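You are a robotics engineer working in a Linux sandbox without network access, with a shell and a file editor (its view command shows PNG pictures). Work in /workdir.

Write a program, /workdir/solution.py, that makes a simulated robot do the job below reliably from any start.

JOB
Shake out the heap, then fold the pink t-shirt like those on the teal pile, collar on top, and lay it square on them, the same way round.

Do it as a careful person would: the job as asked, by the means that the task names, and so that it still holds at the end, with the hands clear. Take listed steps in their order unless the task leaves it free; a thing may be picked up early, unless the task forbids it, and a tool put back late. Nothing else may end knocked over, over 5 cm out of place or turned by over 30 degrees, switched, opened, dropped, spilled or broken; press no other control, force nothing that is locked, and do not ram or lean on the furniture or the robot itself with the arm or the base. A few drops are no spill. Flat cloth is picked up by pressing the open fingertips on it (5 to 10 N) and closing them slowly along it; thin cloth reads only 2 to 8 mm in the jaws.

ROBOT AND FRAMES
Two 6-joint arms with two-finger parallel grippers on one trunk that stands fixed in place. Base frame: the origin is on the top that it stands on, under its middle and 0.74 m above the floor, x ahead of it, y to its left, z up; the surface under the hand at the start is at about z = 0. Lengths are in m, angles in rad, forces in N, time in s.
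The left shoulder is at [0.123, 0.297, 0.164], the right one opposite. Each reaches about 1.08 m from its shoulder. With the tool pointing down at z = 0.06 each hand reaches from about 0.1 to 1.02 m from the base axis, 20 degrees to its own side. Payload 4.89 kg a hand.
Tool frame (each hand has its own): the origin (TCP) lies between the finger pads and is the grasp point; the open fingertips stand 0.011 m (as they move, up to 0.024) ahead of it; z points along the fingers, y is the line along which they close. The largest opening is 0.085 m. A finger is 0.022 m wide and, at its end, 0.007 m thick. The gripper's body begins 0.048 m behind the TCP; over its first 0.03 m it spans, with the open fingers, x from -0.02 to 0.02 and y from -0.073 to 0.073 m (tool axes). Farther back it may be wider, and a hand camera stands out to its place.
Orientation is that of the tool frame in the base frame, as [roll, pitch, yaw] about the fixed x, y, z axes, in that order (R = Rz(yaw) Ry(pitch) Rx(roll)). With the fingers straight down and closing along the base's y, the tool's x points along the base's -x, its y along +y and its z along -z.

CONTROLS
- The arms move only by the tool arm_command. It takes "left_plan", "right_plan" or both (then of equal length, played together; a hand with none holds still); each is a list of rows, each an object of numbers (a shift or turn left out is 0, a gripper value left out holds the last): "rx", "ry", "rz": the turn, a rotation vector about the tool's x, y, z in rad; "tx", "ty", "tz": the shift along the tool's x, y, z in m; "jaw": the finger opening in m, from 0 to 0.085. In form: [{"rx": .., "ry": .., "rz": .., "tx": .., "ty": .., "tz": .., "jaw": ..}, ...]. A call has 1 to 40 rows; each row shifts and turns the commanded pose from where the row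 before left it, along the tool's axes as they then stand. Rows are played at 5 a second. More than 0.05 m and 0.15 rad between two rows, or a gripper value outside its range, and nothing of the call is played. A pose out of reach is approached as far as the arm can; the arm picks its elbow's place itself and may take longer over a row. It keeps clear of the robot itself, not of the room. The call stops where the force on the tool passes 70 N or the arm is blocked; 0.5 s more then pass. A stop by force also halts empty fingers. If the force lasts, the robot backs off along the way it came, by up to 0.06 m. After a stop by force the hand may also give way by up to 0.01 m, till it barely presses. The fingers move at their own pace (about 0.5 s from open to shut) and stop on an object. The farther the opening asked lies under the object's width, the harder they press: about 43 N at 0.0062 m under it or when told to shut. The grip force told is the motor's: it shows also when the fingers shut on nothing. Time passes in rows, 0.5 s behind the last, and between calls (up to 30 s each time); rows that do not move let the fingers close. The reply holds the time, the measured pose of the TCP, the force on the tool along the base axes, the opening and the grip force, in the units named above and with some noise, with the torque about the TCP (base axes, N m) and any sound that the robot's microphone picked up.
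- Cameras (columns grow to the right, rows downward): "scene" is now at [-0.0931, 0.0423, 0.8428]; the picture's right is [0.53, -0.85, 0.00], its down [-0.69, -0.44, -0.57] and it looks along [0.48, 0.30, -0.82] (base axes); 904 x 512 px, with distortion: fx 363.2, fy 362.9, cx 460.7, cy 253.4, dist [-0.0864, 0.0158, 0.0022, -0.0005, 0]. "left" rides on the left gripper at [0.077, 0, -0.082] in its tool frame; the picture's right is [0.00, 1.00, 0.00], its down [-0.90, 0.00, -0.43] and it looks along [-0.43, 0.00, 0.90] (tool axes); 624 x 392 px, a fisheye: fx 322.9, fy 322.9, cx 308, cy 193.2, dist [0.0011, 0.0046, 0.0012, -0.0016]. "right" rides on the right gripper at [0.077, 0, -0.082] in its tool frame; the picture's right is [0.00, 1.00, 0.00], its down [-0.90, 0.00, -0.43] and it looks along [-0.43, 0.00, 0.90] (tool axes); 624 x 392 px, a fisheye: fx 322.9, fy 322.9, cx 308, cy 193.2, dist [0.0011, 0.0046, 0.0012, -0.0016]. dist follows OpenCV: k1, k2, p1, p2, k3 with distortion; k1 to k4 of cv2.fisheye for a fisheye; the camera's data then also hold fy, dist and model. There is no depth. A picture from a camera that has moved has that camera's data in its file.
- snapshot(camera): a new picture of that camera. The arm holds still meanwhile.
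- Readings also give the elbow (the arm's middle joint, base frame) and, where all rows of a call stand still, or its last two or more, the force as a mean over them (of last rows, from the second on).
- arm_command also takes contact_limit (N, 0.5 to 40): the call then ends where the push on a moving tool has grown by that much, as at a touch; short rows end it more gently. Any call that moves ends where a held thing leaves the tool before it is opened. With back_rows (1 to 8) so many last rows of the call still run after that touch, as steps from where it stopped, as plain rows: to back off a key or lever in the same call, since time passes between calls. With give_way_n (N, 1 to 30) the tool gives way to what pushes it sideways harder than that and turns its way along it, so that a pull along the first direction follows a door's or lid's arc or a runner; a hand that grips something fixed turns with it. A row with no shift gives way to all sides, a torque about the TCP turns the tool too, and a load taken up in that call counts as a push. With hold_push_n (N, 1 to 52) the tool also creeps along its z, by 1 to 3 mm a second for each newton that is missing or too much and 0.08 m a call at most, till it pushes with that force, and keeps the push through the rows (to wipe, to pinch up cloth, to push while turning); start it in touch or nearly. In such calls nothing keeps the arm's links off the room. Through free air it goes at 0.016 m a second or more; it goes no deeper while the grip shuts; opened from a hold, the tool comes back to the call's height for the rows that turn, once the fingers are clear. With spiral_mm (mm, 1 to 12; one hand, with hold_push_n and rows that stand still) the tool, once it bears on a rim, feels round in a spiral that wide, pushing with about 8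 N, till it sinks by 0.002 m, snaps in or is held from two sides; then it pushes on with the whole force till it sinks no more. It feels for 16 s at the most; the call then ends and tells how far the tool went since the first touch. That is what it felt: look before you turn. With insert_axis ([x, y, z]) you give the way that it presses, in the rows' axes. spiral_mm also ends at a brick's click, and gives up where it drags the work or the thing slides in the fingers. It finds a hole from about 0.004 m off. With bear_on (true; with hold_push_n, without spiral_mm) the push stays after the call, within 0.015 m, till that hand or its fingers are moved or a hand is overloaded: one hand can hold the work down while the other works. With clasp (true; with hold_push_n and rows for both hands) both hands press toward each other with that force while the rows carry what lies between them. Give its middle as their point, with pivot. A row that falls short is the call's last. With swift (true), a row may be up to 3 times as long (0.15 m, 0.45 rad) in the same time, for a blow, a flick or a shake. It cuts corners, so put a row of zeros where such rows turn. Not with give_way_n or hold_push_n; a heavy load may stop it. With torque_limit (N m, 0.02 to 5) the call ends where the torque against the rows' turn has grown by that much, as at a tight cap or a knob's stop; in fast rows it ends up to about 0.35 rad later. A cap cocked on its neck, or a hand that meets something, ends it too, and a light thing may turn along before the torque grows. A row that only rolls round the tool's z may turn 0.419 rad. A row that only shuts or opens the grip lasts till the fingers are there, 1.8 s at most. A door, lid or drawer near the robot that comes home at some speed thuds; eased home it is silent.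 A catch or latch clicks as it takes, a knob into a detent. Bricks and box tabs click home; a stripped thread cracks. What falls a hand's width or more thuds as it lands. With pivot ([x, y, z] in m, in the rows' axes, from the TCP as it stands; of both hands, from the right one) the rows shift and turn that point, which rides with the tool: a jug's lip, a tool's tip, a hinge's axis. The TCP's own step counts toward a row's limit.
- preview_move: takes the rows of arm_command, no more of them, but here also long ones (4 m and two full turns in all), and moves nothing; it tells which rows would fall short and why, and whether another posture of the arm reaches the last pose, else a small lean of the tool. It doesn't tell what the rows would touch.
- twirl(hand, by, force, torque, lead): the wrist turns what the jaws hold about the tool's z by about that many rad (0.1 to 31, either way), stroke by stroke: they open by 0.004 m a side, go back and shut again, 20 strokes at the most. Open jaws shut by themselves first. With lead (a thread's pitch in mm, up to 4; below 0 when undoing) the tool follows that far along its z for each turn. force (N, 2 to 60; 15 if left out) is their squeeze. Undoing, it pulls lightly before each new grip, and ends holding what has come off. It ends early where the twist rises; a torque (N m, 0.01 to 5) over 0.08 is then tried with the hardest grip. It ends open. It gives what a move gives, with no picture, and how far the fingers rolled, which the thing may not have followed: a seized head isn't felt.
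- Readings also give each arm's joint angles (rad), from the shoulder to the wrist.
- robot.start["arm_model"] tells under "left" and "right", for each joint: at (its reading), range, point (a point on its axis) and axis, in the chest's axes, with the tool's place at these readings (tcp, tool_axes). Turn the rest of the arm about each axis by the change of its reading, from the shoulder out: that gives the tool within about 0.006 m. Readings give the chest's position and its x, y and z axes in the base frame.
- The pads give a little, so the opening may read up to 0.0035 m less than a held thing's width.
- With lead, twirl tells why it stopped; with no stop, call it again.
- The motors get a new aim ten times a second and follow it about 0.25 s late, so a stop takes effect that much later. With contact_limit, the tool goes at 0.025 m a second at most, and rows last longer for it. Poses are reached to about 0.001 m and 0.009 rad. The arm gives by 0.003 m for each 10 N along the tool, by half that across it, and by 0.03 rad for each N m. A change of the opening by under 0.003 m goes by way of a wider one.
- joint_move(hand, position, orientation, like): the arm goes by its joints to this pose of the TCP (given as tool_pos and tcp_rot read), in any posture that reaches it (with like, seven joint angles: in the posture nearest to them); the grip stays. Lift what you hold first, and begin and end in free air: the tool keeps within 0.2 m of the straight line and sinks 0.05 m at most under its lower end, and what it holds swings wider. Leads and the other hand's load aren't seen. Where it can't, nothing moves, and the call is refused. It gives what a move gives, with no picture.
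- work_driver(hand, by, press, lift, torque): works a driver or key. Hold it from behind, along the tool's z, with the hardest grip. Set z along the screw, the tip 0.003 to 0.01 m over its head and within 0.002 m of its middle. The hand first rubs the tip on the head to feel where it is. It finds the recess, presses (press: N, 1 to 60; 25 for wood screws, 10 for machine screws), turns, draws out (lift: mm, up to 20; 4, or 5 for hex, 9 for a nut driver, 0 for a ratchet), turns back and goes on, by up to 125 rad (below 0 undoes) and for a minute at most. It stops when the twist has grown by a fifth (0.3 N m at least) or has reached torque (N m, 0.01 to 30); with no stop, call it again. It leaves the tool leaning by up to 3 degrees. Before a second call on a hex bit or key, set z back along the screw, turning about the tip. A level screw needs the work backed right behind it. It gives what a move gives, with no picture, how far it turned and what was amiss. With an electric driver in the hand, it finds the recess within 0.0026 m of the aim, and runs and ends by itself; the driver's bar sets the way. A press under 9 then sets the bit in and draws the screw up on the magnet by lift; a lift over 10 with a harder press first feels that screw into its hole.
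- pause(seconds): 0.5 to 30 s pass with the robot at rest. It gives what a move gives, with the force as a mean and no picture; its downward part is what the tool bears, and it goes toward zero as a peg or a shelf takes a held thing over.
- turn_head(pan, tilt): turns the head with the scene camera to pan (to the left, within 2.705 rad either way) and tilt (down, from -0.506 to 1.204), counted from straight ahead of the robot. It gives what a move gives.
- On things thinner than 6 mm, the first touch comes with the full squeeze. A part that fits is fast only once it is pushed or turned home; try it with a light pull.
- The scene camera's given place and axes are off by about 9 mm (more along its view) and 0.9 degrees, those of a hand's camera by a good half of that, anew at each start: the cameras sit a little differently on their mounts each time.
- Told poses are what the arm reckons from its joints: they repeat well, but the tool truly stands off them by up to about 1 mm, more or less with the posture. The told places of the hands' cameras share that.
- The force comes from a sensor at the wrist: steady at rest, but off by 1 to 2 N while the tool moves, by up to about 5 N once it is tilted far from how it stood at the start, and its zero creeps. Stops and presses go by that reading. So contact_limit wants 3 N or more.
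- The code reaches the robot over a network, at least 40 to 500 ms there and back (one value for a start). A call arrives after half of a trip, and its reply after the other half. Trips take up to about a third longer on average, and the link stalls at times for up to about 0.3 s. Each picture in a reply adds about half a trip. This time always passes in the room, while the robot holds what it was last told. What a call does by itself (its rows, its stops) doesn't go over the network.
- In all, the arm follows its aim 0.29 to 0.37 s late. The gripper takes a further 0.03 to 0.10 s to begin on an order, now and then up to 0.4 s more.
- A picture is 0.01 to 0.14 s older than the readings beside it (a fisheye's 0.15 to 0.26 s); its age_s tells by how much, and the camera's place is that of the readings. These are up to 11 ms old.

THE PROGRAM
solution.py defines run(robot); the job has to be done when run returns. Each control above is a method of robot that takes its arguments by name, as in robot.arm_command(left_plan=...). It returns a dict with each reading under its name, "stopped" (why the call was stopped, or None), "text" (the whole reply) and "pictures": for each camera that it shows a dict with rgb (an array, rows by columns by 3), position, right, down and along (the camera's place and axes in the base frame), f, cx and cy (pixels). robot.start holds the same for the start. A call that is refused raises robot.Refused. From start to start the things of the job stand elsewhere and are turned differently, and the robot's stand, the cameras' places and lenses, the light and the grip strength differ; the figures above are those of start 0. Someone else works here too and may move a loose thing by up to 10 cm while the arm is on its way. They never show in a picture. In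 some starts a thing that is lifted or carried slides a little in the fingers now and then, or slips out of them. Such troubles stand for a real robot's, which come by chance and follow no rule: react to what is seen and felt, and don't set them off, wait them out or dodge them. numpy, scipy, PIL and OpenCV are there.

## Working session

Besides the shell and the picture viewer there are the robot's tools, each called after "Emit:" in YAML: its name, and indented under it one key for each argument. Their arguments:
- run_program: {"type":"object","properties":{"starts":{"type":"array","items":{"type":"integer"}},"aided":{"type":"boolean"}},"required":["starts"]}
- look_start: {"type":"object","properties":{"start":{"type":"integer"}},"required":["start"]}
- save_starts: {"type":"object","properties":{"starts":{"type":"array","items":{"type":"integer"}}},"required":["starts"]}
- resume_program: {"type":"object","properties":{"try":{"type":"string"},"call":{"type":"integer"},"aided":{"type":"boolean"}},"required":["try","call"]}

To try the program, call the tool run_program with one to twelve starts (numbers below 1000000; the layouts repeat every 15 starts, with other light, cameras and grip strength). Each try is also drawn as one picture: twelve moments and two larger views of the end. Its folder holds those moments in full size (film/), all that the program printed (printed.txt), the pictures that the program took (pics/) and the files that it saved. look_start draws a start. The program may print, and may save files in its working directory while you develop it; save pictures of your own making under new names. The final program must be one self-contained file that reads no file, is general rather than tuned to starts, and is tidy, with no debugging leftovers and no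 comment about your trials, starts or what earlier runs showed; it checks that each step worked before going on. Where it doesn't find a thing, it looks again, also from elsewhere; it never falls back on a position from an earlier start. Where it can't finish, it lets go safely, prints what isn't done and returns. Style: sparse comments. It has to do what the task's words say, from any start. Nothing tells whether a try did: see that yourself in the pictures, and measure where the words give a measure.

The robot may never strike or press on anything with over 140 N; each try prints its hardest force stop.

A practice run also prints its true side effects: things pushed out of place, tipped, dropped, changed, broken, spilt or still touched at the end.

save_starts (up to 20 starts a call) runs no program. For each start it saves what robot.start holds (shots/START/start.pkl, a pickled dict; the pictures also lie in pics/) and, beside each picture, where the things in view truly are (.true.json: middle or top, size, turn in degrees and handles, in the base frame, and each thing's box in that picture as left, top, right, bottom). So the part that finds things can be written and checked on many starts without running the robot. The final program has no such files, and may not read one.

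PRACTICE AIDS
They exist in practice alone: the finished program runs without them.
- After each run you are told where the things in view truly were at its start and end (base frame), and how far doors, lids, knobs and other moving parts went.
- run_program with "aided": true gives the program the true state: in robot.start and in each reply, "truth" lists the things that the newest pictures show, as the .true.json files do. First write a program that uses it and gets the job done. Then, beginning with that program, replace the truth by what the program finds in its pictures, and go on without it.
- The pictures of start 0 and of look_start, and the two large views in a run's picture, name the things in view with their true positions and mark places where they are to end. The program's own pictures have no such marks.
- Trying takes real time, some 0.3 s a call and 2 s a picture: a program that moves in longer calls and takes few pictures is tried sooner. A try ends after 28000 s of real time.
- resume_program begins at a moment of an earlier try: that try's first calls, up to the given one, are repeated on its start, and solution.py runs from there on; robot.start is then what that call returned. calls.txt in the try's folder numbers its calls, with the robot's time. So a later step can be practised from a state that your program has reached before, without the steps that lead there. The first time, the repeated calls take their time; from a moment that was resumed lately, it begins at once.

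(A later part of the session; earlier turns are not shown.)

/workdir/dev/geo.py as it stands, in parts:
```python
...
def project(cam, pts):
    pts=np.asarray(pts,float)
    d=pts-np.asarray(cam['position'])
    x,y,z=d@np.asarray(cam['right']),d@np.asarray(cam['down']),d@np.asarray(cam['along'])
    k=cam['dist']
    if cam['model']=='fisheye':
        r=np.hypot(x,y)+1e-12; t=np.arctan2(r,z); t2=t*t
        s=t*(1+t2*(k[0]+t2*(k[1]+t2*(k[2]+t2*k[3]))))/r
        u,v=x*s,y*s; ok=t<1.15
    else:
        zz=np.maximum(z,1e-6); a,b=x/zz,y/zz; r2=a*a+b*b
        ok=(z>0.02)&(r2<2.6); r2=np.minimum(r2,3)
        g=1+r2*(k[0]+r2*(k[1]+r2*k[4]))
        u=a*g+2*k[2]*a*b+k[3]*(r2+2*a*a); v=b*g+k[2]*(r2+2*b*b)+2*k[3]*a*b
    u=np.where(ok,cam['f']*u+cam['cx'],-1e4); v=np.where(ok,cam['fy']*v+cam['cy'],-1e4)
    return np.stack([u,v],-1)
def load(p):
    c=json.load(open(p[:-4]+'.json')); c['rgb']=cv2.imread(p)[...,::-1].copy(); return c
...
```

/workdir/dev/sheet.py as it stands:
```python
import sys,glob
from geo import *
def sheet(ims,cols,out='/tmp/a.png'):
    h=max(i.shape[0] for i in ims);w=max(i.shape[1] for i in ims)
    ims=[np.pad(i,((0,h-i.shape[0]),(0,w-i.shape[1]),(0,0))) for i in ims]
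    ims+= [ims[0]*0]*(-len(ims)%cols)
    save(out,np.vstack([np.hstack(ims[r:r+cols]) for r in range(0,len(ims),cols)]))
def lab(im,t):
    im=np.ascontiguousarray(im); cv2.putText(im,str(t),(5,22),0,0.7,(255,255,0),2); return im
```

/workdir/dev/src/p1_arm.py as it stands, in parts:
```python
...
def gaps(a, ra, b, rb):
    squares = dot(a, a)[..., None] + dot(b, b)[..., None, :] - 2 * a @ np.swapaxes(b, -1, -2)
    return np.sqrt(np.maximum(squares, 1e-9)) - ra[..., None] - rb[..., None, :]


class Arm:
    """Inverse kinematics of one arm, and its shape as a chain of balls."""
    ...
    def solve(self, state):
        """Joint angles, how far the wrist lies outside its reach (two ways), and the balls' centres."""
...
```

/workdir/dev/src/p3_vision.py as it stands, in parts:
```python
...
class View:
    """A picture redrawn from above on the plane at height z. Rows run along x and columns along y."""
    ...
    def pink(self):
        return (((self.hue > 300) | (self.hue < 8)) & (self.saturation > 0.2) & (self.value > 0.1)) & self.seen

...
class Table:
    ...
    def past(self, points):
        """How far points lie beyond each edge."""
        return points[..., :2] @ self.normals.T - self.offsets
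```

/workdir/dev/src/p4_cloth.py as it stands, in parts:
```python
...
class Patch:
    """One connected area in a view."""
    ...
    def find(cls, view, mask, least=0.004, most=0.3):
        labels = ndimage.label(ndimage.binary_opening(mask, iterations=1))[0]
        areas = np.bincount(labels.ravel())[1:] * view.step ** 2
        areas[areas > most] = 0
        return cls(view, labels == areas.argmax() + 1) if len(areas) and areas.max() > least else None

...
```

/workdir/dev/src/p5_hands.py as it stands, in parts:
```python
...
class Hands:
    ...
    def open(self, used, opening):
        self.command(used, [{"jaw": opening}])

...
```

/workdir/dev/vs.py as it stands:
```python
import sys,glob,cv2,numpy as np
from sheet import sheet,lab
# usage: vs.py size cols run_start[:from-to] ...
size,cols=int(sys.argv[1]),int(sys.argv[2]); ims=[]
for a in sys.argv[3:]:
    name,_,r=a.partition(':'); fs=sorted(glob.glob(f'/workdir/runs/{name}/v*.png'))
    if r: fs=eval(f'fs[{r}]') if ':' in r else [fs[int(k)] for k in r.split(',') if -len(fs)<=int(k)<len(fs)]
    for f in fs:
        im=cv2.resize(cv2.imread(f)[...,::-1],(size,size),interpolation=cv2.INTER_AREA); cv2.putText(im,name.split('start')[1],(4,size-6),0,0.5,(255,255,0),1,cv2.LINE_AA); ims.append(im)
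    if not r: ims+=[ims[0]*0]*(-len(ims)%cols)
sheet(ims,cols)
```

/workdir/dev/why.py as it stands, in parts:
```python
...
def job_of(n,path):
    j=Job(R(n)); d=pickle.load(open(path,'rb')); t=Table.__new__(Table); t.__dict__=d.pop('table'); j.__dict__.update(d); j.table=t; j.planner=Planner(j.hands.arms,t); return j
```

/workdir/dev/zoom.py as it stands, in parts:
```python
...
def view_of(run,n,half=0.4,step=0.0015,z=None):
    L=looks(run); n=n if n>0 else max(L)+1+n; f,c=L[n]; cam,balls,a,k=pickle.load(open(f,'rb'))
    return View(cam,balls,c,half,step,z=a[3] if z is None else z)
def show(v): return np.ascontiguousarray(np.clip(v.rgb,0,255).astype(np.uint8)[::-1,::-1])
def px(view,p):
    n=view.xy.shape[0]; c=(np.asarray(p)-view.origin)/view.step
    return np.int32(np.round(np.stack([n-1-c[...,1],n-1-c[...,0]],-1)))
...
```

```bash
cd /workdir/dev; python vs.py 240 8 016_start7:1:9 016_start14:1:9 016_start11:1:9 016_start12:1:4; for s in 7 11 14 5; do echo == $s; grep -E "> lift|! step|no way|< stretch|preview|> fold|> stack" ../runs/016_start$s/log.txt | cut -c1-200 | sed 's/Patch([^)]*)//; s/    */ /' ; done | head -90
```

```text
== 7
[ 16 17.0]     > lift_two  [[0.409, -0.446], [0.595, -0.542]] 0.4200 0.3800 _
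[ 18 17.0]       preview says short left hand would fall short: row 31 (row 31: the arm would meet the other arm; short by 0.011 m and 0.0 rad; another posture of the arm reaches the last pose)
[ 20 17.0]       preview says short left hand would fall short: row 31 (row 31: the arm would meet the other arm; short by 0.023 m and 0.017 rad; another posture of the arm reaches the last pose)
[ 22 17.0]       preview says short left hand would fall short: row 31 (row 31: the arm would meet the other arm; short by 0.025 m and 0.017 rad; another posture of the arm reaches the last pose)
[ 24 17.0]       preview says short left hand would fall short: row 31 (row 31: the arm would meet the other arm; short by 0.022 m and 0.017 rad; another posture of the arm reaches the last pose)
[ 34 44.2]       < stretch 0.4030 cpu 0.0
[ 42 60.3]     > lift_hem  [0.374, -0.55, -2.365] [[0.777, -0.37], [0.562, -0.149]]
[ 42 60.3]       > lift_two  [[0.757, -0.37], [0.561, -0.169]] 0.2680 0.4250 _ (exact, True)
[ 52 78.4]         < stretch 0.2799 cpu 0.0
[ 59 89.2]   > fold_side  [0.283, -0.456, 3.875] 1
[ 72  108.8] > fold_side  [0.292, -0.452, 3.874] -1
[ 74  108.8] preview says short left hand would fall short: row 4, 9, 14, 15, 18 (row 4: the arm would meet the other arm; short by 0.097 m and 0.454 rad; another posture of the arm reaches the la
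[ 76  108.8] preview says short left hand would fall short: row 3, 4, 7, 8, 12, 13, 15 (row 3: the arm would meet the other arm; short by 0.035 m and 0.227 rad; another posture of the arm reaches 
[ 78  108.8] preview says short left hand would fall short: row 4, 9, 14, 15, 18 (row 4: the arm would meet the other arm; short by 0.097 m and 0.454 rad; another posture of the arm reaches the la
[ 80  108.8] preview says short left hand would fall short: row 3, 4, 7, 8, 12, 13, 15 (row 3: the arm would meet the other arm; short by 0.035 m and 0.227 rad; another posture of the arm reaches 
[ 82  108.8] preview says short left hand would fall short: row 3 (row 3: the arm would meet the other arm; short by 0.075 m and 0.052 rad; another posture of the arm reaches the last pose) right 
[ 94  139.1] > stack  [0.294, -0.44, 3.852]
[101  154.2] ! step Trouble('a move ended early: stopped in row 26 (right hand): the arm was blocked (forearm on something outside); the commanded pose is now the measured one')
[108  167.7] > lift_two  [[0.557, -0.254], [0.556, -0.034]] 0.4200 0.3800 _
[118  185.3] < stretch 0.2231 cpu 0.0
[126  202.1] > lift_two  [[0.45, -0.273], [0.557, -0.584]] 0.4200 0.3800 _
[128  202.1] preview says short left hand would fall short: row 26 (row 26: the arm would meet the other arm; short by 0.025 m and 0.07 rad; another posture of the arm reaches the last pose)
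[130  202.1] preview says short left hand would fall short: row 28, 29 (row 28: the arm would meet the other arm; short by 0.01 m and 0.087 rad; another posture of the arm reaches the last pose)
[132  202.1] preview says short left hand would fall short: row 29 (row 29: the arm would meet the other arm; short by 0.026 m and 0.087 rad; another posture of the arm reaches the last pose)
[134  202.1] preview says short left hand would fall short: row 29, 30 (row 29: the arm would meet the other arm; short by 0.01 m and 0.087 rad; another posture of the arm reaches the last pose)
[144  219.8] < stretch 0.3407 cpu 0.0
[151  231.6] preview says short right hand would fall short: row 6 (row 6: the arm would meet the other arm; short by 0.008 m and 0.017 rad; another posture of the arm reaches the last pose)
[156  235.4] preview says short left hand would fall short: row 2 (row 2: the arm would meet the other arm; short by 0.008 m and 0.017 rad; no clear posture reaches the last pose from here; it does 
[159  237.8] > lift_two  [[0.465, -0.144], [0.54, -0.526]] 0.4200 0.3800 _
[161  237.8] preview says short left hand would fall short: row 26 (row 26: the arm would meet the other arm; short by 0.3 m and 0.733 rad; another posture of the arm reaches the last pose) righ
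[171  258.6] < stretch 0.4373 cpu 0.0
== 11
[ 16 18.4]     > lift_two  [[0.507, -0.41], [0.677, -0.529]] 0.4200 0.3800 _
[ 26 42.5]       < stretch 0.4128 cpu 0.0
[ 37 60.0]     > lift_hem  [0.315, -0.48, -2.395] [[0.721, -0.307], [0.517, -0.086]]
[ 37 60.0]       > lift_two  [[0.701, -0.308], [0.515, -0.106]] 0.2680 0.4250 _ (exact, True)
[ 47 75.9]         < stretch 0.2699 cpu 0.0
[ 55 89.3]   > fold_side  [0.278, -0.39, 3.951] 1
[ 68  109.7] > fold_side  [0.286, -0.39, 3.95] -1
[ 71  109.7] preview says short right hand would fall short: row 22 (row 22: the arm would meet the robot's body; short by 0.022 m and 0.524 rad; no clear posture reaches the last pose from here; 
[ 73  109.7] preview says short left hand would fall short: row 3, 8 (row 3: the arm would meet the other arm; short by 0.114 m and 0.192 rad; another posture of the arm reaches the last pose) rig
[ 81  134.8] ! step Trouble('a move ended early: stopped in row 17 (right hand): the arm was blocked; the commanded pose is now the measured one')
== 14
[ 16 18.7]     > lift_two  [[0.611, -0.551], [0.422, -0.462]] 0.4200 0.3800 _
[ 18 18.7]       preview says short left hand would fall short: row 19 (row 19: the arm would meet the other arm; short by 0.013 m and 0.017 rad; another posture of the arm reaches the last pose) ri
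[ 20 18.7]       preview says short left hand would fall short: row 19 (row 19: the arm would meet the other arm; short by 0.013 m and 0.017 rad; another posture of the arm reaches the last pose) ri
[ 23 18.7]       preview says short left hand would fall short: row 19 (row 19: the arm would meet the other arm; short by 0.013 m and 0.017 rad; another posture of the arm reaches the last pose) ri
[ 25 18.7]       preview says short left hand would fall short: row 32 (row 32: the arm would meet the other arm; short by 0.033 m and 0.017 rad; no clear posture reaches the last pose from here; it
[ 34 43.5]       < stretch 0.4326 cpu 0.0
[ 37 46.2]         preview says short left hand would fall short: row 9, 10 (row 9: the arm would meet the other arm; short by 0.035 m and 0.0 rad; no clear posture reaches the last pose from here; 
[ 39 46.2]         preview says short left hand would fall short: row 5 (row 5: the arm would meet the other arm; short by 0.074 m and 0.035 rad; another posture of the arm reaches the last pose) ri
[ 45 56.9]   preview says short right hand would fall short: row 6 (row 6: the arm would meet the other arm; short by 0.016 m and 0.0 rad; another posture of the arm reaches the last pose)
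[ 51 63.0]     > lift_hem  [0.173, -0.441, -2.792] [[0.613, -0.442], [0.508, -0.153]]
[ 51 63.0]       > lift_two  [[0.594, -0.434], [0.5, -0.171]] 0.2680 0.4250 _ (exact, True)
[ 54 63.0]         preview says short left hand would fall short: row 21 (row 21: the arm would meet the other arm; short by 0.004 m and 0.0 rad; another posture of the arm reaches the last pose)
[ 63 80.0]         < stretch 0.2772 cpu 0.0
[ 70 90.7]   > fold_side  [0.21, -0.315, 3.146] 1
[ 83  115.6] > fold_side  [0.199, -0.32, 3.128] -1
[ 85  115.6] preview says short left hand would fall short: row 18, 19 (row 18: the arm would meet the other arm; short by 0.045 m and 0.017 rad; another posture of the arm reaches the last pose)
[ 88  115.6] preview says short left hand would fall short: row 2 (row 2: the arm would meet the other arm; short by 0.02 m and 0.035 rad; another posture of the arm reaches the last pose) right h
[ 99  138.6] > stack  [0.194, -0.317, 3.147]
[104  152.3] ! step Moved('the shirt was moved')
[109  158.8] > stack  [0.192, -0.325, 3.142]
[111  158.8] preview says short left hand would fall short: row 6, 10, 14, 16, 17, 18, 19, 20 (row 6: the arm would meet the other arm; short by 0.1 m and 0.192 rad; another posture of the arm rea
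[113  158.8] preview says short left hand would fall short: row 6, 10, 14, 16, 17, 18, 19, 20 (row 6: the arm would meet the other arm; short by 0.1 m and 0.192 rad; another posture of the arm rea
[118  168.6] ! step Moved('the shirt was moved')
[123  174.3] > stack  [0.193, -0.325, 3.145]
[125  174.3] preview says short left hand would fall short: row 6, 8, 14, 16, 17, 18, 19, 20 (row 6: the arm would meet the other arm; short by 0.088 m and 0.07 rad; another posture of the arm rea
[127  174.3] preview says short left hand would fall short: row 6, 8, 14, 16, 17, 18, 19, 20 (row 6: the arm would meet the other arm; short by 0.088 m and 0.07 rad; another posture of the arm rea
[132  185.6] ! step Moved('the shirt was moved')
[137  191.1] > stack  [0.204, -0.313, 3.145]
[140  191.1] preview says short left hand would fall short: row 3, 5, 7, 12, 13, 14, 15, 16, 17 (row 3: the arm would meet the other arm; short by 0.072 m and 0.122 rad; another posture of the arm
[143  199.3] ! step Moved('the shirt was moved')
== 5
[ 19 20.7]     > lift_two  [[0.22, 0.499], [0.31, 0.316]] 0.4200 0.3800 _
[ 27 39.1]       < stretch 0.2019 cpu 0.0
[ 35 54.9]     > lift_two  [[0.286, 0.138], [0.574, 0.031]] 0.4200 0.3800 _
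[ 45 78.5]       < stretch 0.4427 cpu 0.0
[ 53 93.6]     > lift_two  [[0.38, 0.354], [0.573, -0.041]] 0.4200 0.3800 _
[ 63  110.7] < stretch 0.4497 cpu 0.0
[ 71  125.6] > lift_two  [[0.383, 0.379], [0.578, -0.031]] 0.4200 0.3800 _
[ 81  143.2] < stretch 0.4596 cpu 0.0
[ 89  159.1] > lift_two  [[0.512, 0.212], [0.531, -0.244]] 0.4200 0.3800 _
[ 99  176.1] < stretch 0.4738 cpu 0.0
[107  191.2] > lift_two  [[0.508, 0.217], [0.535, -0.239]] 0.4200 0.3800 _
[117  208.0] < stretch 0.4658 cpu 0.0
[125  222.9] > lift_two  [[0.507, 0.218], [0.529, -0.243]] 0.4200 0.3800 _
[135  240.9] < stretch 0.4563 cpu 0.0
[143  255.7] > lift_two  [[0.215, 0.083], [0.533, -0.236]] 0.4200 0.3800 _
```

View /tmp/a.png

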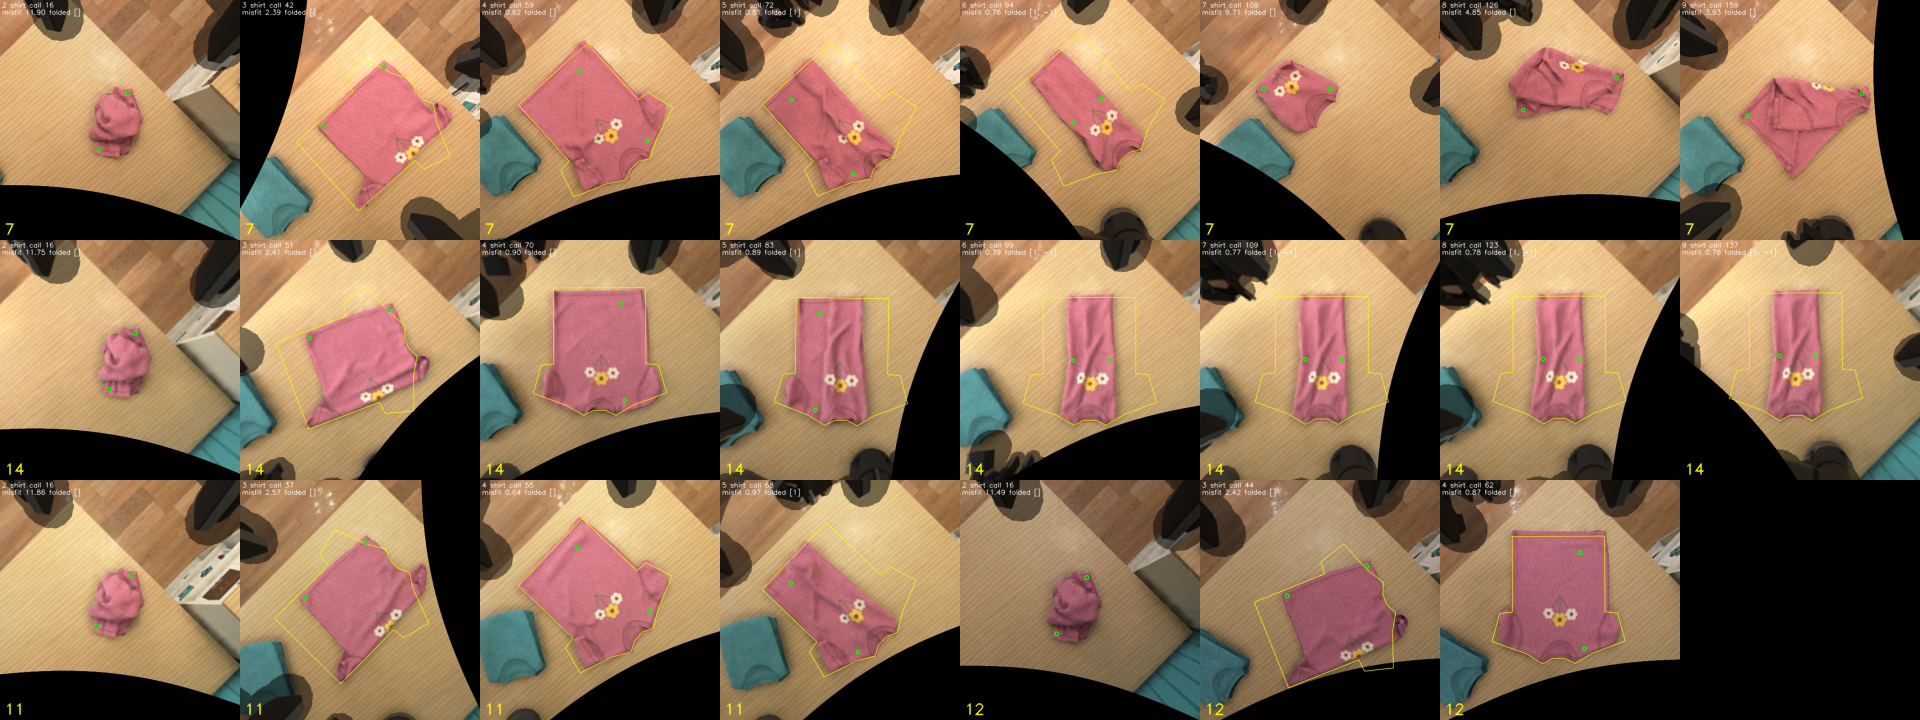

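```bash
cd /workdir/dev; sed -n '/ 68  109.7/,$p' ../runs/016_start11/log.txt | cut -c1-330 | sed 's/Patch([^)]*)//; s/    */ /'; sed -n '/ 94  139.1.*> stack/,/ 10[4-9] /p' ../runs/016_start7/log.txt | cut -c1-330 | sed 's/Patch([^)]*)//; s/    */ /'; cat > t.py <<'EOF'
from why import *
import re
for s in (7,14,11):
  j=job_of(s,glob.glob(f'/workdir/runs/016_start{s}/job*.pkl')[0]); print(s,'table',j.table.pose,j.table.extent.ravel(),j.table.walls)
  n=0
  for l in open(f'/workdir/runs/016_start{s}/log.txt'):
    m=re.match(r'\[\s*(\d+) .*short (\w+) hand.*?\(row (\d+): the arm would meet ([^;]*); short by (\S+)',l)
    if not m: continue
    n+=1
    if n%2==0: continue
    S=pickle.load(open(f'/workdir/runs/016_start{s}/short{int(m[1]):03d}.pkl','rb')); r=int(m[3])
    if len(S)>41: continue
    mid=np.array([S[r-1]+(S[r]-S[r-1])*t for t in np.linspace(0,1,9)])
    B=[j.hands.arms[i].solve(mid[:,i])[2] for i in (0,1)]
    g=gaps(B[0],Arm.RADII,B[1],Arm.RADII); k=np.unravel_index(g.argmin(),g.shape)
    g1=gaps(B[0][-1],Arm.RADII,B[1][0],Arm.RADII).min()
    print('  ',m[1],m[2],r,m[4],m[5],f'min {g.min():.3f} t{k[0]} balls {k[1]},{k[2]}; ends {g[0].min():.3f} {g[-1].min():.3f}; left first {g1:.3f}', np.linalg.norm((S[r]-S[r-1])[:,:3],axis=1))
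EOF
python t.py
```

```text
[ 68  109.7] picture 5 
[ 68  109.7] < shirt_pose ([0.286, -0.39, 3.95], 0.9715) cpu 0.0
[ 68  109.7] > fold_side  [0.286, -0.39, 3.95] -1
[ 71  109.7] preview says short right hand would fall short: row 22 (row 22: the arm would meet the robot's body; short by 0.022 m and 0.524 rad; no clear posture reaches the last pose from here; it does with the tool turned by [0.0, 0.192, -0.192] rad about the base axes)
[ 73  109.7] preview says short left hand would fall short: row 3, 8 (row 3: the arm would meet the other arm; short by 0.114 m and 0.192 rad; another posture of the arm reaches the last pose) right hand would fall short: row 2, 3, 8 (row 2: the arm would meet the other arm; short by 0.01 m and 0.07 rad; another posture of t
[ 73  109.7] chose fold a side (None, Route(19 cost 0.759 strain 0.0033)) failed 5 cpu 2.3
[ 73  109.7] > take Route(19 cost 0.759 strain 0.0033) [1.0, 1.0]  0.0450
[ 74  117.3] cmd 20 {} stop None gap [45.1, 45.1] F [-0.0, 0.0, -0.0] [2.0, -0.0, 1.0] at [[0.49, -0.07, 0.13, -2.34, 0.01, 0.0], [0.26, -0.29, 0.13, 0.63, 0.07, 0.67]]
[ 76  117.3] < still_there True cpu 0.0
[ 77  121.2] cmd 14 {} stop None gap [45.1, 45.1] F [-0.0, -0.0, -0.0] [-1.0, -1.0, 0.0] at [[0.49, -0.07, 0.01, -2.33, -0.0, 0.0], [0.26, -0.3, 0.01, 0.81, -0.39, -0.0]]
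[ 78  123.5] cmd 8 {hold_push_n: 7} stop None gap [4.3, 3.1] F [0.0, 0.0, 6.0] [0.0, -0.0, 11.0] at [[0.49, -0.07, 0.01, -2.33, -0.0, 0.0], [0.26, -0.3, 0.01, 0.81, -0.39, -0.0]]
[ 79  129.0] cmd 24 {} stop None gap [2.9, 2.9] F [0.0, 0.0, -0.0] [2.0, -1.0, 1.0] at [[0.5, -0.08, 0.02, -2.33, 0.0, -0.01], [0.27, -0.3, 0.02, 0.83, 0.23, 0.35]]
[ 80  130.1] cmd 1 {} stop None gap [22.1, 22.1] F [-0.0, 0.0, -0.0] [1.0, -1.0, 1.0] at [[0.5, -0.08, 0.02, -2.33, 0.0, -0.01], [0.27, -0.3, 0.02, 0.83, 0.23, 0.35]]
[ 81  134.8] cmd 20 {} stop stopped in row 17 (right hand): the arm was blocked; the commanded pose is now the measured one gap [22.1, 22.1] F [-0.0, 0.0, -0.0] [-0.0, -0.0, -0.0] at [[0.47, -0.06, 0.1, -2.33, -0.0, 0.0], [0.29, -0.28, 0.02, 0.54, -0.05, -0.13]]
[ 81  134.8] ! fold_side Trouble('a move ended early: stopped in row 17 (right hand): the arm was blocked; the commanded pose is now the measured one')
[ 81  134.8] ! step Trouble('a move ended early: stopped in row 17 (right hand): the arm was blocked; the commanded pose is now the measured one')
[ 81  134.8] > recover
[ 82  135.9] cmd 1 {} stop None gap [30.0, 30.0] F [-0.0, 0.0, -0.0] [-1.0, 0.0, -0.0] at [[0.47, -0.06, 0.1, -2.33, -0.0, 0.0], [0.29, -0.28, 0.02, 0.54, -0.05, -0.13]]
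[ 83  137.7] cmd 11 {} stop stopped in row 6 (right hand): the force on the tool passed its limit at 70 N (the readings are from after the stop); the commanded pose is now the measured one gap [30.0, 30.0] F [-1.0, 0.0, 0.0] [-2.0, -0.0, 5.0] at [[0.47, -0.06, 0.12, -2.33, -0.0, 0.0], [0.35, -0.24, 0.01, 0.42, 0.27, -0.17]]
[ 83  137.7] ! recover Trouble('a move ended early: stopped in row 6 (right hand): the force on the tool passed its limit at 70 N (the readings are from after the stop); the commanded pose is now the measured one')
[ 94  139.1] > stack  [0.294, -0.44, 3.852]
[ 95  139.1] chose carry the shirt to the pile (None, Route(26 cost 0.753 strain 0.0078)) failed 4 cpu 1.1
[ 95  139.1] > take Route(26 cost 0.753 strain 0.0078) [1.0, 1.0]  0.0500
[ 96  144.2] cmd 15 {} stop None gap [50.4, 50.1] F [0.0, 0.0, 0.0] [-0.0, 1.0, 1.0] at [[0.42, -0.25, 0.13, -0.84, 0.1, 0.02], [0.5, -0.35, 0.13, -0.87, -0.3, -0.02]]
[ 98  144.2] < still_there True cpu 0.0
[ 99  146.2] cmd 6 {} stop None gap [50.4, 50.1] F [0.0, -0.0, 0.0] [0.0, 1.0, 2.0] at [[0.42, -0.25, 0.01, -0.86, -0.04, -0.0], [0.5, -0.35, 0.01, -0.86, -0.42, -0.01]]
[100  148.5] cmd 8 {hold_push_n: 7} stop None gap [6.0, 6.8] F [1.0, 0.0, 8.0] [0.0, 0.0, 7.0] at [[0.42, -0.25, 0.01, -0.86, -0.04, -0.0], [0.5, -0.35, 0.01, -0.86, -0.41, -0.0]]
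[101  154.2] cmd 35 {} stop stopped in row 26 (right hand): the arm was blocked (forearm on something outside); the commanded pose is now the measured one gap [6.0, 6.4] F [1.0, 1.0, 0.0] [-1.0, 1.0, 2.0] at [[0.23, -0.21, 0.29, -0.79, 0.27, 0.07], [0.3, -0.3, 0.29, -1.34, -0.3, -0.25]]
[101  154.2] ! stack Trouble('a move ended early: stopped in row 26 (right hand): the arm was blocked (forearm on something outside); the commanded pose is now the measured one')
[101  154.2] ! step Trouble('a move ended early: stopped in row 26 (right hand): the arm was blocked (forearm on something outside); the commanded pose is now the measured one')
[101  154.2] > recover
[101  154.2] > put_down [1.0, 1.0] ((0.0185, [0.593, -0.075, 0.803, 1.0]), (0.0187, [0.608, -0.164, 0.41, 1.0]), (0.0196, [0.259, -0.316, 3.552, -1.0]), (0.0245, [0.283, -0.253, 3.159, -1.0]), ...48) 0.1190 0.4000
[102  154.2] chose lay the shirt down ([0.593, -0.075, 0.803, 1.0], Route(14 cost 0.217 strain 0.0015)) failed 0 cpu 0.1
[103  161.5] cmd 27 {} stop None gap [5.2, 6.4] F [0.0, -0.0, 4.0] [-2.0, -0.0, 5.0] at [[0.55, -0.03, 0.02, -0.59, 0.21, 0.38], [0.64, -0.12, 0.02, -1.29, -0.16, 0.19]]
[104  163.1] cmd 1 {} stop None gap [30.4, 30.4] F [1.0, 2.0, 4.0] [-0.0, 0.0, 1.0] at [[0.55, -0.03, 0.02, -0.59, 0.21, 0.38], [0.64, -0.12, 0.02, -1.29, -0.16, 0.2]]
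[105  164.5] cmd 4 {} stop None gap [30.4, 30.4] F [0.0, 0.0, 1.0] [-0.0, 0.0, -0.0] at [[0.56, -0.02, 0.14, -0.62, 0.18, 0.3], [0.65, -0.11, 0.14, -1.27, -0.11, 0.13]]
[105  164.5] > step
[106  164.5] chose look from above (1, Route(6 cost 0.038 strain 0.0003)) failed 0 cpu 0.0
[107  167.7] cmd 10 {} stop None gap [30.4, 85.2] F [0.0, 0.0, 1.0] [-1.0, 2.0, 1.0] at [[0.55, 0.01, 0.23, -0.65, 0.13, 0.21], [0.5, -0.24, 0.48, -0.6, -0.25, 0.0]]
[108  167.7] picture 7 
[108  167.7] < shirt_pose ([0.612, -0.035, 0.945], 9.7079) cpu 0.1
[108  167.7] > spread  [0.612, -0.035, 0.945] 9.7079
[108  167.7] < hem_poses () cpu 0.0
[108  167.7] > lift_two  [[0.557, -0.254], [0.556, -0.034]] 0.4200 0.3800 _
[110  167.7] chose lift the shirt with both hands ((-1, [0.639, -0.438, -0.768, 1.0]), Route(29 cost 0.436 strain 0.0014)) failed 1 cpu 1.3
[110  167.7] > take Route(29 cost 0.436 strain 0.0014) [1.0, 1.0]  0.0350
[111  173.3] cmd 10 {} stop None gap [35.2, 35.2] F [0.0, 1.0, 1.0] [-1.0, 1.0, 1.0] at [[0.56, -0.03, 0.13, -0.0, 0.26, 0.1], [0.56, -0.25, 0.13, -0.01, -0.04, 0.0]]
[113  173.3] < still_there True cpu 0.0
[114  175.7] cmd 8 {} stop None gap [35.6, 35.2] F [2.0, 1.0, 10.0] [-0.0, 1.0, 2.0] at [[0.56, -0.03, 0.02, 0.23, 0.53, -0.01], [0.56, -0.25, 0.01, 0.01, -0.01, -0.0]]
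[115  178.0] cmd 8 {hold_push_n: 7} stop None gap [4.8, 6.8] F [1.0, -2.0, 9.0] [0.0, 3.0, 6.0] at [[0.56, -0.04, 0.02, 0.23, 0.53, -0.02], [0.56, -0.25, 0.01, 0.0, -0.01, -0.0]]
[116  183.1] cmd 22 {} stop None gap [4.4, 3.6] F [-0.0, -0.0, -0.0] [0.0, 2.0, 2.0] at [[0.44, -0.1, 0.42, -0.7, 0.02, 0.01], [0.29, -0.25, 0.42, -0.54, -0.7, -0.3]]
[116  183.1] > stretch 0.5000
[117  184.4] cmd 17 {contact_limit: 3.0000} stop stopped in row 2 (left hand): the force on the tool changed by as much as was asked; the commanded pose now lies on the row's line, as far along as the tool got gap [4.4, 3.6] F [-1.0, -2.0, -0.0] [0.0, 4.0, 2.0] at [[0.45, -0.09, 0.42, -0.7, 0.02, 0.01], [0.28, -0.26, 0.4
[118  185.3] cmd 1 {} stop None gap [4.4, 3.6] F [-1.0, -0.0, -0.0] [-1.0, 2.0, 2.0] at [[0.45, -0.1, 0.42, -0.7, 0.02, 0.01], [0.29, -0.25, 0.42, -0.55, -0.73, -0.31]]
[118  185.3] < stretch 0.2231 cpu 0.0
[118  185.3] > shake [1.0, 1.0] [0.719, -0.695]
[119  187.9] cmd 10 {swift: True} stop None gap [4.4, 3.6] F [0.0, -1.0, -0.0] [-1.0, 2.0, 1.0] at [[0.45, -0.1, 0.42, -0.7, 0.02, 0.01], [0.29, -0.25, 0.42, -0.55, -0.73, -0.31]]
[119  187.9] > put_down [1.0, 1.0] ((0.0102, [0.595, -0.464, -0.375, 1.0]), (0.0210, [0.653, -0.424, -0.768, 1.0]), (0.0218, [0.65, -0.3, 0.017, 1.0]), (0.0236, [0.29, -0.306, 3.159, -1.0]), ...48) 0.2231 0.3800
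[120  187.9] chose lay the shirt down ([0.595, -0.464, -0.375, 1.0], Route(14 cost 0.191 strain 0.0034)) failed 0 cpu 0.1
[121  196.3] cmd 33 {} stop None gap [4.4, 3.2] F [-1.0, -0.0, 3.0] [0.0, 1.0, 1.0] at [[0.63, -0.36, 0.02, -0.3, 0.27, -0.13], [0.55, -0.57, 0.02, -0.14, -0.01, -0.0]]
[122  197.4] cmd 1 {} stop None gap [30.4, 30.4] F [0.0, 1.0, 1.0] [-0.0, 0.0, 0.0] at [[0.63, -0.36, 0.02, -0.3, 0.27, -0.14], [0.55, -0.57, 0.02, -0.14, -0.01, 0.0]]
[123  198.8] cmd 4 {} stop None gap [30.4, 30.4] F [1.0, 0.0, 0.0] [0.0, 1.0, -0.0] at [[0.64, -0.36, 0.13, -0.31, 0.33, -0.19], [0.57, -0.57, 0.14, -0.15, -0.0, 0.0]]
[123  198.8] < step False cpu 4.4
[123  198.8] > step
[124  198.8] chose look from above (1, Route(6 cost 0.037 strain 0.0004)) failed 0 cpu 0.0
[125  202.1] cmd 10 {} stop None gap [30.4, 85.2] F [0.0, 0.0, 0.0] [-1.0, 1.0, 0.0] at [[0.65, -0.32, 0.22, -0.41, 0.29, -0.23], [0.47, -0.39, 0.48, 0.06, -0.25, -0.01]]
[126  202.1] picture 8 
[126  202.1] < shirt_pose ([0.498, -0.604, 4.501], 4.8454) cpu 0.1
[126  202.1] > spread  [0.498, -0.604, 4.501] 4.8454
[126  202.1] < hem_poses ((0.0142, [0.226, -0.312, -3.519], [[0.571, -0.606], [0.658, -0.349]]), (0.0193, [0.866, -0.348, 0.148], [[0.43, -0.256], [0.441, -0.561]]), (0.0406, [0.296, -0.575, -2.368], [[0.658, -0.349], [0.43, -0.256]])) cpu 0.0
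[126  202.1] > lift_two  [[0.45, -0.273], [0.557, -0.584]] 0.4200 0.3800 _
[128  202.1] preview says short left hand would fall short: row 26 (row 26: the arm would meet the other arm; short by 0.025 m and 0.07 rad; another posture of the arm reaches the last pose)
[130  202.1] preview says short left hand would fall short: row 28, 29 (row 28: the arm would meet the other arm; short by 0.01 m and 0.087 rad; another posture of the arm reaches the last pose)
[132  202.1] preview says short left hand would fall short: row 29 (row 29: the arm would meet the other arm; short by 0.026 m and 0.087 rad; another posture of the arm reaches the last pose)
[134  202.1] preview says short left hand would fall short: row 29, 30 (row 29: the arm would meet the other arm; short by 0.01 m and 0.087 rad; another posture of the arm reaches the last pose)
[136  202.1] chose lift the shirt with both hands ((1, [0.464, -0.41, 3.944, -1.0]), Route(29 cost 0.260 strain 0.0007)) failed 0 cpu 0.9
[136  202.1] > take Route(29 cost 0.260 strain 0.0007) [1.0, 1.0]  0.0350
[137  208.0] cmd 10 {} stop None gap [35.2, 34.8] F [0.0, -1.0, -0.0] [0.0, 1.0, 1.0] at [[0.45, -0.27, 0.13, 0.31, 0.05, -0.02], [0.56, -0.58, 0.13, 0.33, -0.04, 0.01]]
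[139  208.0] < still_there True cpu 0.0
[140  210.1] cmd 6 {} stop None gap [35.2, 34.8] F [-0.0, 0.0, 0.0] [-1.0, 0.0, 1.0] at [[0.45, -0.27, 0.01, 0.34, 0.0, -0.0], [0.56, -0.58, 0.01, 0.33, -0.01, -0.01]]
[141  212.3] cmd 8 {hold_push_n: 7} stop None gap [8.1, 7.5] F [1.0, -2.0, 8.0] [0.0, 1.0, 7.0] at [[0.45, -0.27, 0.01, 0.34, 0.0, -0.0], [0.56, -0.58, 0.01, 0.33, -0.0, -0.01]]
[142  217.4] cmd 22 {} stop None gap [4.0, 6.8] F [0.0, -0.0, -0.0] [-1.0, 1.0, 0.0] at [[0.61, -0.02, 0.42, 0.77, 0.01, -0.01], [0.85, -0.25, 0.42, 0.76, 0.22, -0.14]]
[142  217.4] > stretch 0.5000
[143  219.0] cmd 10 {contact_limit: 3.0000} stop stopped in row 3 (right hand): the force on the tool changed by as much as was asked; the commanded pose now lies on the row's line, as far along as the tool got gap [4.0, 7.2] F [2.0, -2.0, -0.0] [-2.0, 2.0, 0.0] at [[0.6, -0.02, 0.42, 0.77, 0.01, -0.01], [0.86, -0.26, 0.
[144  219.8] cmd 1 {} stop None gap [4.0, 6.8] F [1.0, -1.0, -0.0] [-1.0, 0.0, -0.0] at [[0.61, -0.02, 0.42, 0.77, 0.01, -0.0], [0.85, -0.26, 0.42, 0.76, 0.25, -0.14]]
[144  219.8] < stretch 0.3407 cpu 0.0
[144  219.8] > shake [1.0, 1.0] [-0.695, -0.719]
[145  222.8] cmd 10 {swift: True} stop None gap [4.0, 6.8] F [0.0, -1.0, -0.0] [-1.0, 1.0, 0.0] at [[0.61, -0.02, 0.42, 0.77, 0.0, -0.01], [0.85, -0.26, 0.42, 0.76, 0.25, -0.15]]
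[145  222.8] > put_down [1.0, 1.0] ((0.0004, [0.412, -0.414, 3.944, -1.0]), (0.0054, [0.662, -0.155, 0.803, 1.0]), (0.0061, [0.607, -0.212, 0.803, 1.0]), (0.0098, [0.357, -0.471, 3.944, -1.0]), ...48) 0.3407 0.3800
[146  222.8] chose lay the shirt down ([0.412, -0.414, 3.944, -1.0], Route(11 cost 0.112 strain 0.0000)) failed 0 cpu 0.0
[147  229.1] cmd 22 {} stop None gap [4.0, 6.8] F [1.0, -1.0, 0.0] [0.0, 1.0, 1.0] at [[0.29, -0.3, 0.02, 0.78, 0.0, -0.0], [0.54, -0.53, 0.02, 0.77, 0.01, -0.01]]
[148  230.1] cmd 1 {} stop None gap [30.0, 30.0] F [0.0, -0.0, -0.0] [0.0, 1.0, 0.0] at [[0.29, -0.3, 0.02, 0.78, 0.0, -0.0], [0.54, -0.53, 0.02, 0.77, 0.01, -0.01]]
[149  231.6] cmd 4 {} stop None gap [30.0, 30.0] F [-0.0, 0.0, 0.0] [0.0, 0.0, 0.0] at [[0.28, -0.31, 0.14, 0.78, -0.0, -0.0], [0.52, -0.54, 0.14, 0.77, -0.0, 0.0]]
[149  231.6] < step False cpu 4.3
[149  231.6] > step
[151  231.6] preview says short right hand would fall short: row 6 (row 6: the arm would meet the other arm; short by 0.008 m and 0.017 rad; another posture of the arm reaches the last pose)
[152  231.6] chose look from above (1, Route(7 cost 0.040 strain 0.0000)) failed 0 cpu 0.1
[153  235.4] cmd 12 {} stop None gap [30.0, 85.2] F [0.0, -1.0, -0.0] [-0.0, -0.0, -0.0] at [[0.28, -0.31, 0.22, 0.78, -0.0, 0.0], [0.55, -0.23, 0.48, 1.31, -0.25, 0.0]]
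[156  235.4] preview says short left hand would fall short: row 2 (row 2: the arm would meet the other arm; short by 0.008 m and 0.017 rad; no clear posture reaches the last pose from here; it does with the tool turned by [-0.175, 0.209, 0.0] rad about the base axes)
[157  235.4] chose look from above (1, Route(3 cost 0.014 strain 0.0003)) failed 0 cpu 0.1
[158  237.8] cmd 4 {} stop None gap [30.0, 85.2] F [-0.0, -0.0, -0.0] [1.0, 1.0, 0.0] at [[0.23, -0.31, 0.24, 0.69, 0.04, -0.03], [0.45, -0.27, 0.48, 1.66, -0.25, 0.01]]
[159  237.8] picture 9 
[159  237.8] < shirt_pose ([0.54, -0.162, 1.036], 3.9258) cpu 0.1
[159  237.8] > spread  [0.54, -0.162, 1.036] 3.9258
[159  237.8] < hem_poses ((0.0144, [0.637, -0.529, -0.886], [[0.463, -0.118], [0.261, -0.295]]), (0.0148, [0.67, -0.109, 0.806], [[0.261, -0.295], [0.489, -0.547]]), (0.0205, [0.167, -0.231, -3.43], [[0.561, -0.541], [0.591, -0.233]]), (0.0217, [0.167, -0.23, -3.432], [[0.489, -0.547], [0.591, -0.233]]), ...8) cpu 0.1
[159  237.8] > lift_two  [[0.465, -0.144], [0.54, -0.526]] 0.4200 0.3800 _
[161  237.8] preview says short left hand would fall short: row 26 (row 26: the arm would meet the other arm; short by 0.3 m and 0.733 rad; another posture of the arm reaches the last pose) right hand would fall short: row 25, 26 (row 25: the arm would meet the other arm; short by 0.09 m and 0.367 rad; no clear posture rea
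[163  237.8] chose lift the shirt with both hands ((1, [0.639, -0.438, -0.768, 1.0]), Route(30 cost 0.327 strain 0.0030)) failed 6 cpu 3.0
[163  237.8] > take Route(30 cost 0.327 strain 0.0030) [1.0, 1.0]  0.0350
[164  246.5] cmd 16 {} stop None gap [34.8, 35.6] F [-1.0, -1.0, 1.0] [0.0, 0.0, 1.0] at [[0.47, -0.14, 0.13, 0.2, 0.0, -0.01], [0.54, -0.53, 0.13, 0.21, -0.04, 0.0]]
[166  246.5] < still_there True cpu 0.0
[167  248.6] cmd 6 {} stop None gap [34.8, 35.6] F [-0.0, 0.0, -0.0] [0.0, 0.0, 1.0] at [[0.46, -0.14, 0.01, 0.19, 0.0, 0.0], [0.54, -0.53, 0.01, 0.19, -0.01, -0.0]]
[168  250.9] cmd 8 {hold_push_n: 7} stop None gap [2.9, 6.4] F [1.0, -0.0, 8.0] [-2.0, 2.0, 8.0] at [[0.47, -0.14, 0.01, 0.19, 0.0, -0.0], [0.54, -0.53, 0.01, 0.19, -0.01, 0.0]]
[169  255.5] cmd 20 {} stop None gap [2.9, 6.0] F [-1.0, 0.0, -0.0] [0.0, 0.0, 1.0] at [[0.5, -0.03, 0.42, -0.71, 0.0, 0.01], [0.23, -0.31, 0.42, -0.73, -0.3, 0.17]]
[169  255.5] > stretch 0.5000
[170  257.7] cmd 6 {contact_limit: 3.0000} stop stopped in row 5 (left hand): the force on the tool changed by as much as was asked; the commanded pose now lies on the row's line, as far along as the tool got gap [2.9, 6.0] F [-2.0, -2.0, -0.0] [1.0, 2.0, 1.0] at [[0.52, -0.01, 0.42, -0.71, 0.0, 0.01], [0.21, -0.33, 0.42
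[171  258.6] cmd 1 {} stop None gap [2.9, 6.0] F [-1.0, -1.0, -1.0] [1.0, 1.0, 1.0] at [[0.52, -0.02, 0.42, -0.71, 0.0, 0.01], [0.21, -0.33, 0.42, -0.7, -0.35, 0.13]]
[171  258.6] < stretch 0.4373 cpu 0.0
[171  258.6] > shake [1.0, 1.0] [0.719, -0.695]
[172  262.0] cmd 10 {swift: True} stop None gap [3.2, 6.0] F [-1.0, -1.0, -1.0] [1.0, 1.0, 1.0] at [[0.52, -0.02, 0.42, -0.71, 0.0, 0.01], [0.21, -0.33, 0.42, -0.7, -0.34, 0.13]]
[172  262.0] > put_down [1.0, 1.0] ((0.0420, [0.639, -0.438, -0.768, 1.0]), (0.0998, [0.515, -0.496, 5.123, 1.0]), (0.1184, [0.183, -0.367, 3.159, -1.0]), (0.1292, [0.553, -0.507, -0.375, 1.0]), ...48) 0.4373 0.3800
[173  262.0] chose lay the shirt down ([0.639, -0.438, -0.768, 1.0], Route(11 cost 0.193 strain 0.0032)) failed 0 cpu 0.1
[174  268.8] cmd 24 {} stop None gap [2.9, 6.0] F [1.0, 1.0, 1.0] [0.0, 2.0, 1.0] at [[0.79, -0.28, 0.02, -0.68, 0.6, 0.33], [0.49, -0.6, 0.02, -0.69, -0.02, 0.01]]
[175  269.8] cmd 1 {} stop None gap [30.0, 30.0] F [2.0, 1.0, 2.0] [-0.0, 1.0, 1.0] at [[0.79, -0.28, 0.02, -0.68, 0.6, 0.33], [0.49, -0.6, 0.02, -0.69, -0.01, 0.01]]
[176  271.5] cmd 4 {} stop None gap [30.0, 30.0] F [2.0, 1.0, 1.0] [0.0, 0.0, -0.0] at [[0.79, -0.29, 0.14, -0.73, 0.63, 0.3], [0.5, -0.61, 0.14, -0.69, -0.0, 0.0]]
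[176  271.5] < step False cpu 7.2
7 table [ 0.     0.    -0.768] [-0.505  0.865 -0.365  0.405] [ True False  True False]
   18 left 31 the other arm 0.011 min 0.016 t4 balls 27,4; ends 0.020 0.021; left first 0.021 [0.061 0.055]
   22 left 31 the other arm 0.025 min 0.017 t3 balls 26,4; ends 0.020 0.020; left first 0.010 [0.071 0.054]
   74 left 4 the other arm 0.097 min -0.076 t4 balls 22,25; ends 0.021 0.020; left first -0.043 [0.1   0.074]
   78 left 4 the other arm 0.097 min -0.076 t4 balls 22,25; ends 0.021 0.020; left first -0.043 [0.1   0.074]
   82 left 3 the other arm 0.075 min -0.026 t4 balls 23,26; ends 0.021 0.020; left first 0.007 [0.097 0.079]
   130 left 28 the other arm 0.01 min 0.019 t8 balls 19,6; ends 0.019 0.019; left first 0.005 [0.046 0.064]
   134 left 29 the other arm 0.01 min 0.019 t8 balls 19,6; ends 0.019 0.019; left first 0.005 [0.046 0.064]
   156 left 2 the other arm 0.008 min 0.027 t8 balls 19,9; ends 0.033 0.027; left first 0.008 [0.026 0.041]
14 table [ 0.     0.    -0.768] [-0.535  0.905 -0.365  0.435] [ True False  True False]
   18 left 19 the other arm 0.013 min 0.017 t8 balls 24,9; ends 0.042 0.017; left first 0.063 [0.105 0.106]
   23 left 19 the other arm 0.013 min 0.020 t8 balls 24,9; ends 0.050 0.020; left first 0.059 [0.103 0.109]
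   37 left 9 the other arm 0.035 min 0.013 t4 balls 30,4; ends 0.020 0.020; left first 0.017 [0.076 0.063]
   45 right 6 the other arm 0.016 min 0.020 t8 balls 30,6; ends 0.032 0.020; left first 0.031 [0.007 0.078]
   85 left 18 the other arm 0.045 min 0.016 t3 balls 30,3; ends 0.018 0.016; left first 0.001 [0.065 0.065]
   111 left 6 the other arm 0.1 min -0.061 t4 balls 23,25; ends 0.020 0.022; left first -0.044 [0.108 0.121]
   125 left 6 the other arm 0.088 min -0.051 t4 balls 23,25; ends 0.020 0.019; left first -0.061 [0.098 0.151]
   140 left 3 the other arm 0.072 min -0.029 t4 balls 21,30; ends 0.020 0.016; left first 0.009 [0.087 0.09 ]
11 table [ 0.     0.    -0.768] [-0.535  0.915 -0.375  0.435] [ True False  True False]
   71 right 22 the robot's body 0.022 min 0.143 t8 balls 20,11; ends 0.157 0.143; left first 0.171 [0.052 0.043]
```

```bash
cd /workdir/dev; grep -B1 "still_there False" ../runs/016_start1/log.txt ../runs/016_start14/log.txt | cut -c1-60,130-220 | head -6; ls ../runs/016_start14/pics | grep -E "^10[0-9].*png"; ls ../runs/016_start1/pics | grep -E "^09[0-9].*png"; cat > t.py <<'EOF'
from zoom import *
from geo import load
ims=[]
for run,n,pre in (('016_start14',6,'10[34]'),('016_start1',6,'09[01]')):
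    v0=view_of(run,n); cloth=Patch.find(v0,v0.pink())
    for f in sorted(glob.glob(f'/workdir/runs/{run}/pics/{pre}*.png')):
        cam=load(f); c=np.array(cam['position']); ims.append(cv2.resize(cam['rgb'],None,fx=0.8,fy=0.8))
        v=View(cam,[],c,0.2,0.0013); im=show(v); cv2.polylines(im,[px(v,cloth.outline)],True,(255,255,0),1)
        wood=v.seen & (abs(v.hue - 36) < 14) & (v.saturation > 0.2) & (v.value > 0.2); im2=im.copy(); im2[wood[::-1,::-1]]=(0,255,0); im2[v.pink()[::-1,::-1]]=(255,0,255)
        ims.append(np.hstack([im,im2]))
sheet(ims,2)
j=job_of(7,glob.glob('/workdir/runs/016_start7/job*.pkl')[0])
q,b,balls=j.hands.arms[1].solve(np.array([0.3, -0.3, 0.29, -1.34, -0.3, -0.25])); past=j.table.past(balls)+Arm.RADII[:,None]; print(q,balls[8:14],past[8:14].max(0))
EOF
python t.py
```

```text
../runs/016_start1/log.txt-[ 89  130.8]       cmd 15 {} stop 0.14, 0.13, 1.62, -0.32, -0.0], [0.36, 0.04, 0.13, 1.63, 0.23, 0.01]]
../runs/016_start1/log.txt:[ 90  130.8]       < still_there 
--
../runs/016_start14/log.txt-[102  152.3]       cmd 15 {} sto1, -0.26, 0.13, -1.59, 0.02, 0.0], [0.41, -0.38, 0.13, 1.56, 0.01, 0.21]]
../runs/016_start14/log.txt:[104  152.3]       < still_there
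--
105_left.png
107_right.png
093_left.png
094_right.pngTraceback (most recent call last):
  File "/workdir/dev/t.py", line 11, in <module>
    sheet(ims,2)
    ~~~~~^^^^^^^
  File "/workdir/dev/sheet.py", line 4, in sheet
    h=max(i.shape[0] for i in ims);w=max(i.shape[1] for i in ims)
ValueError: max() iterable argument is empty
```

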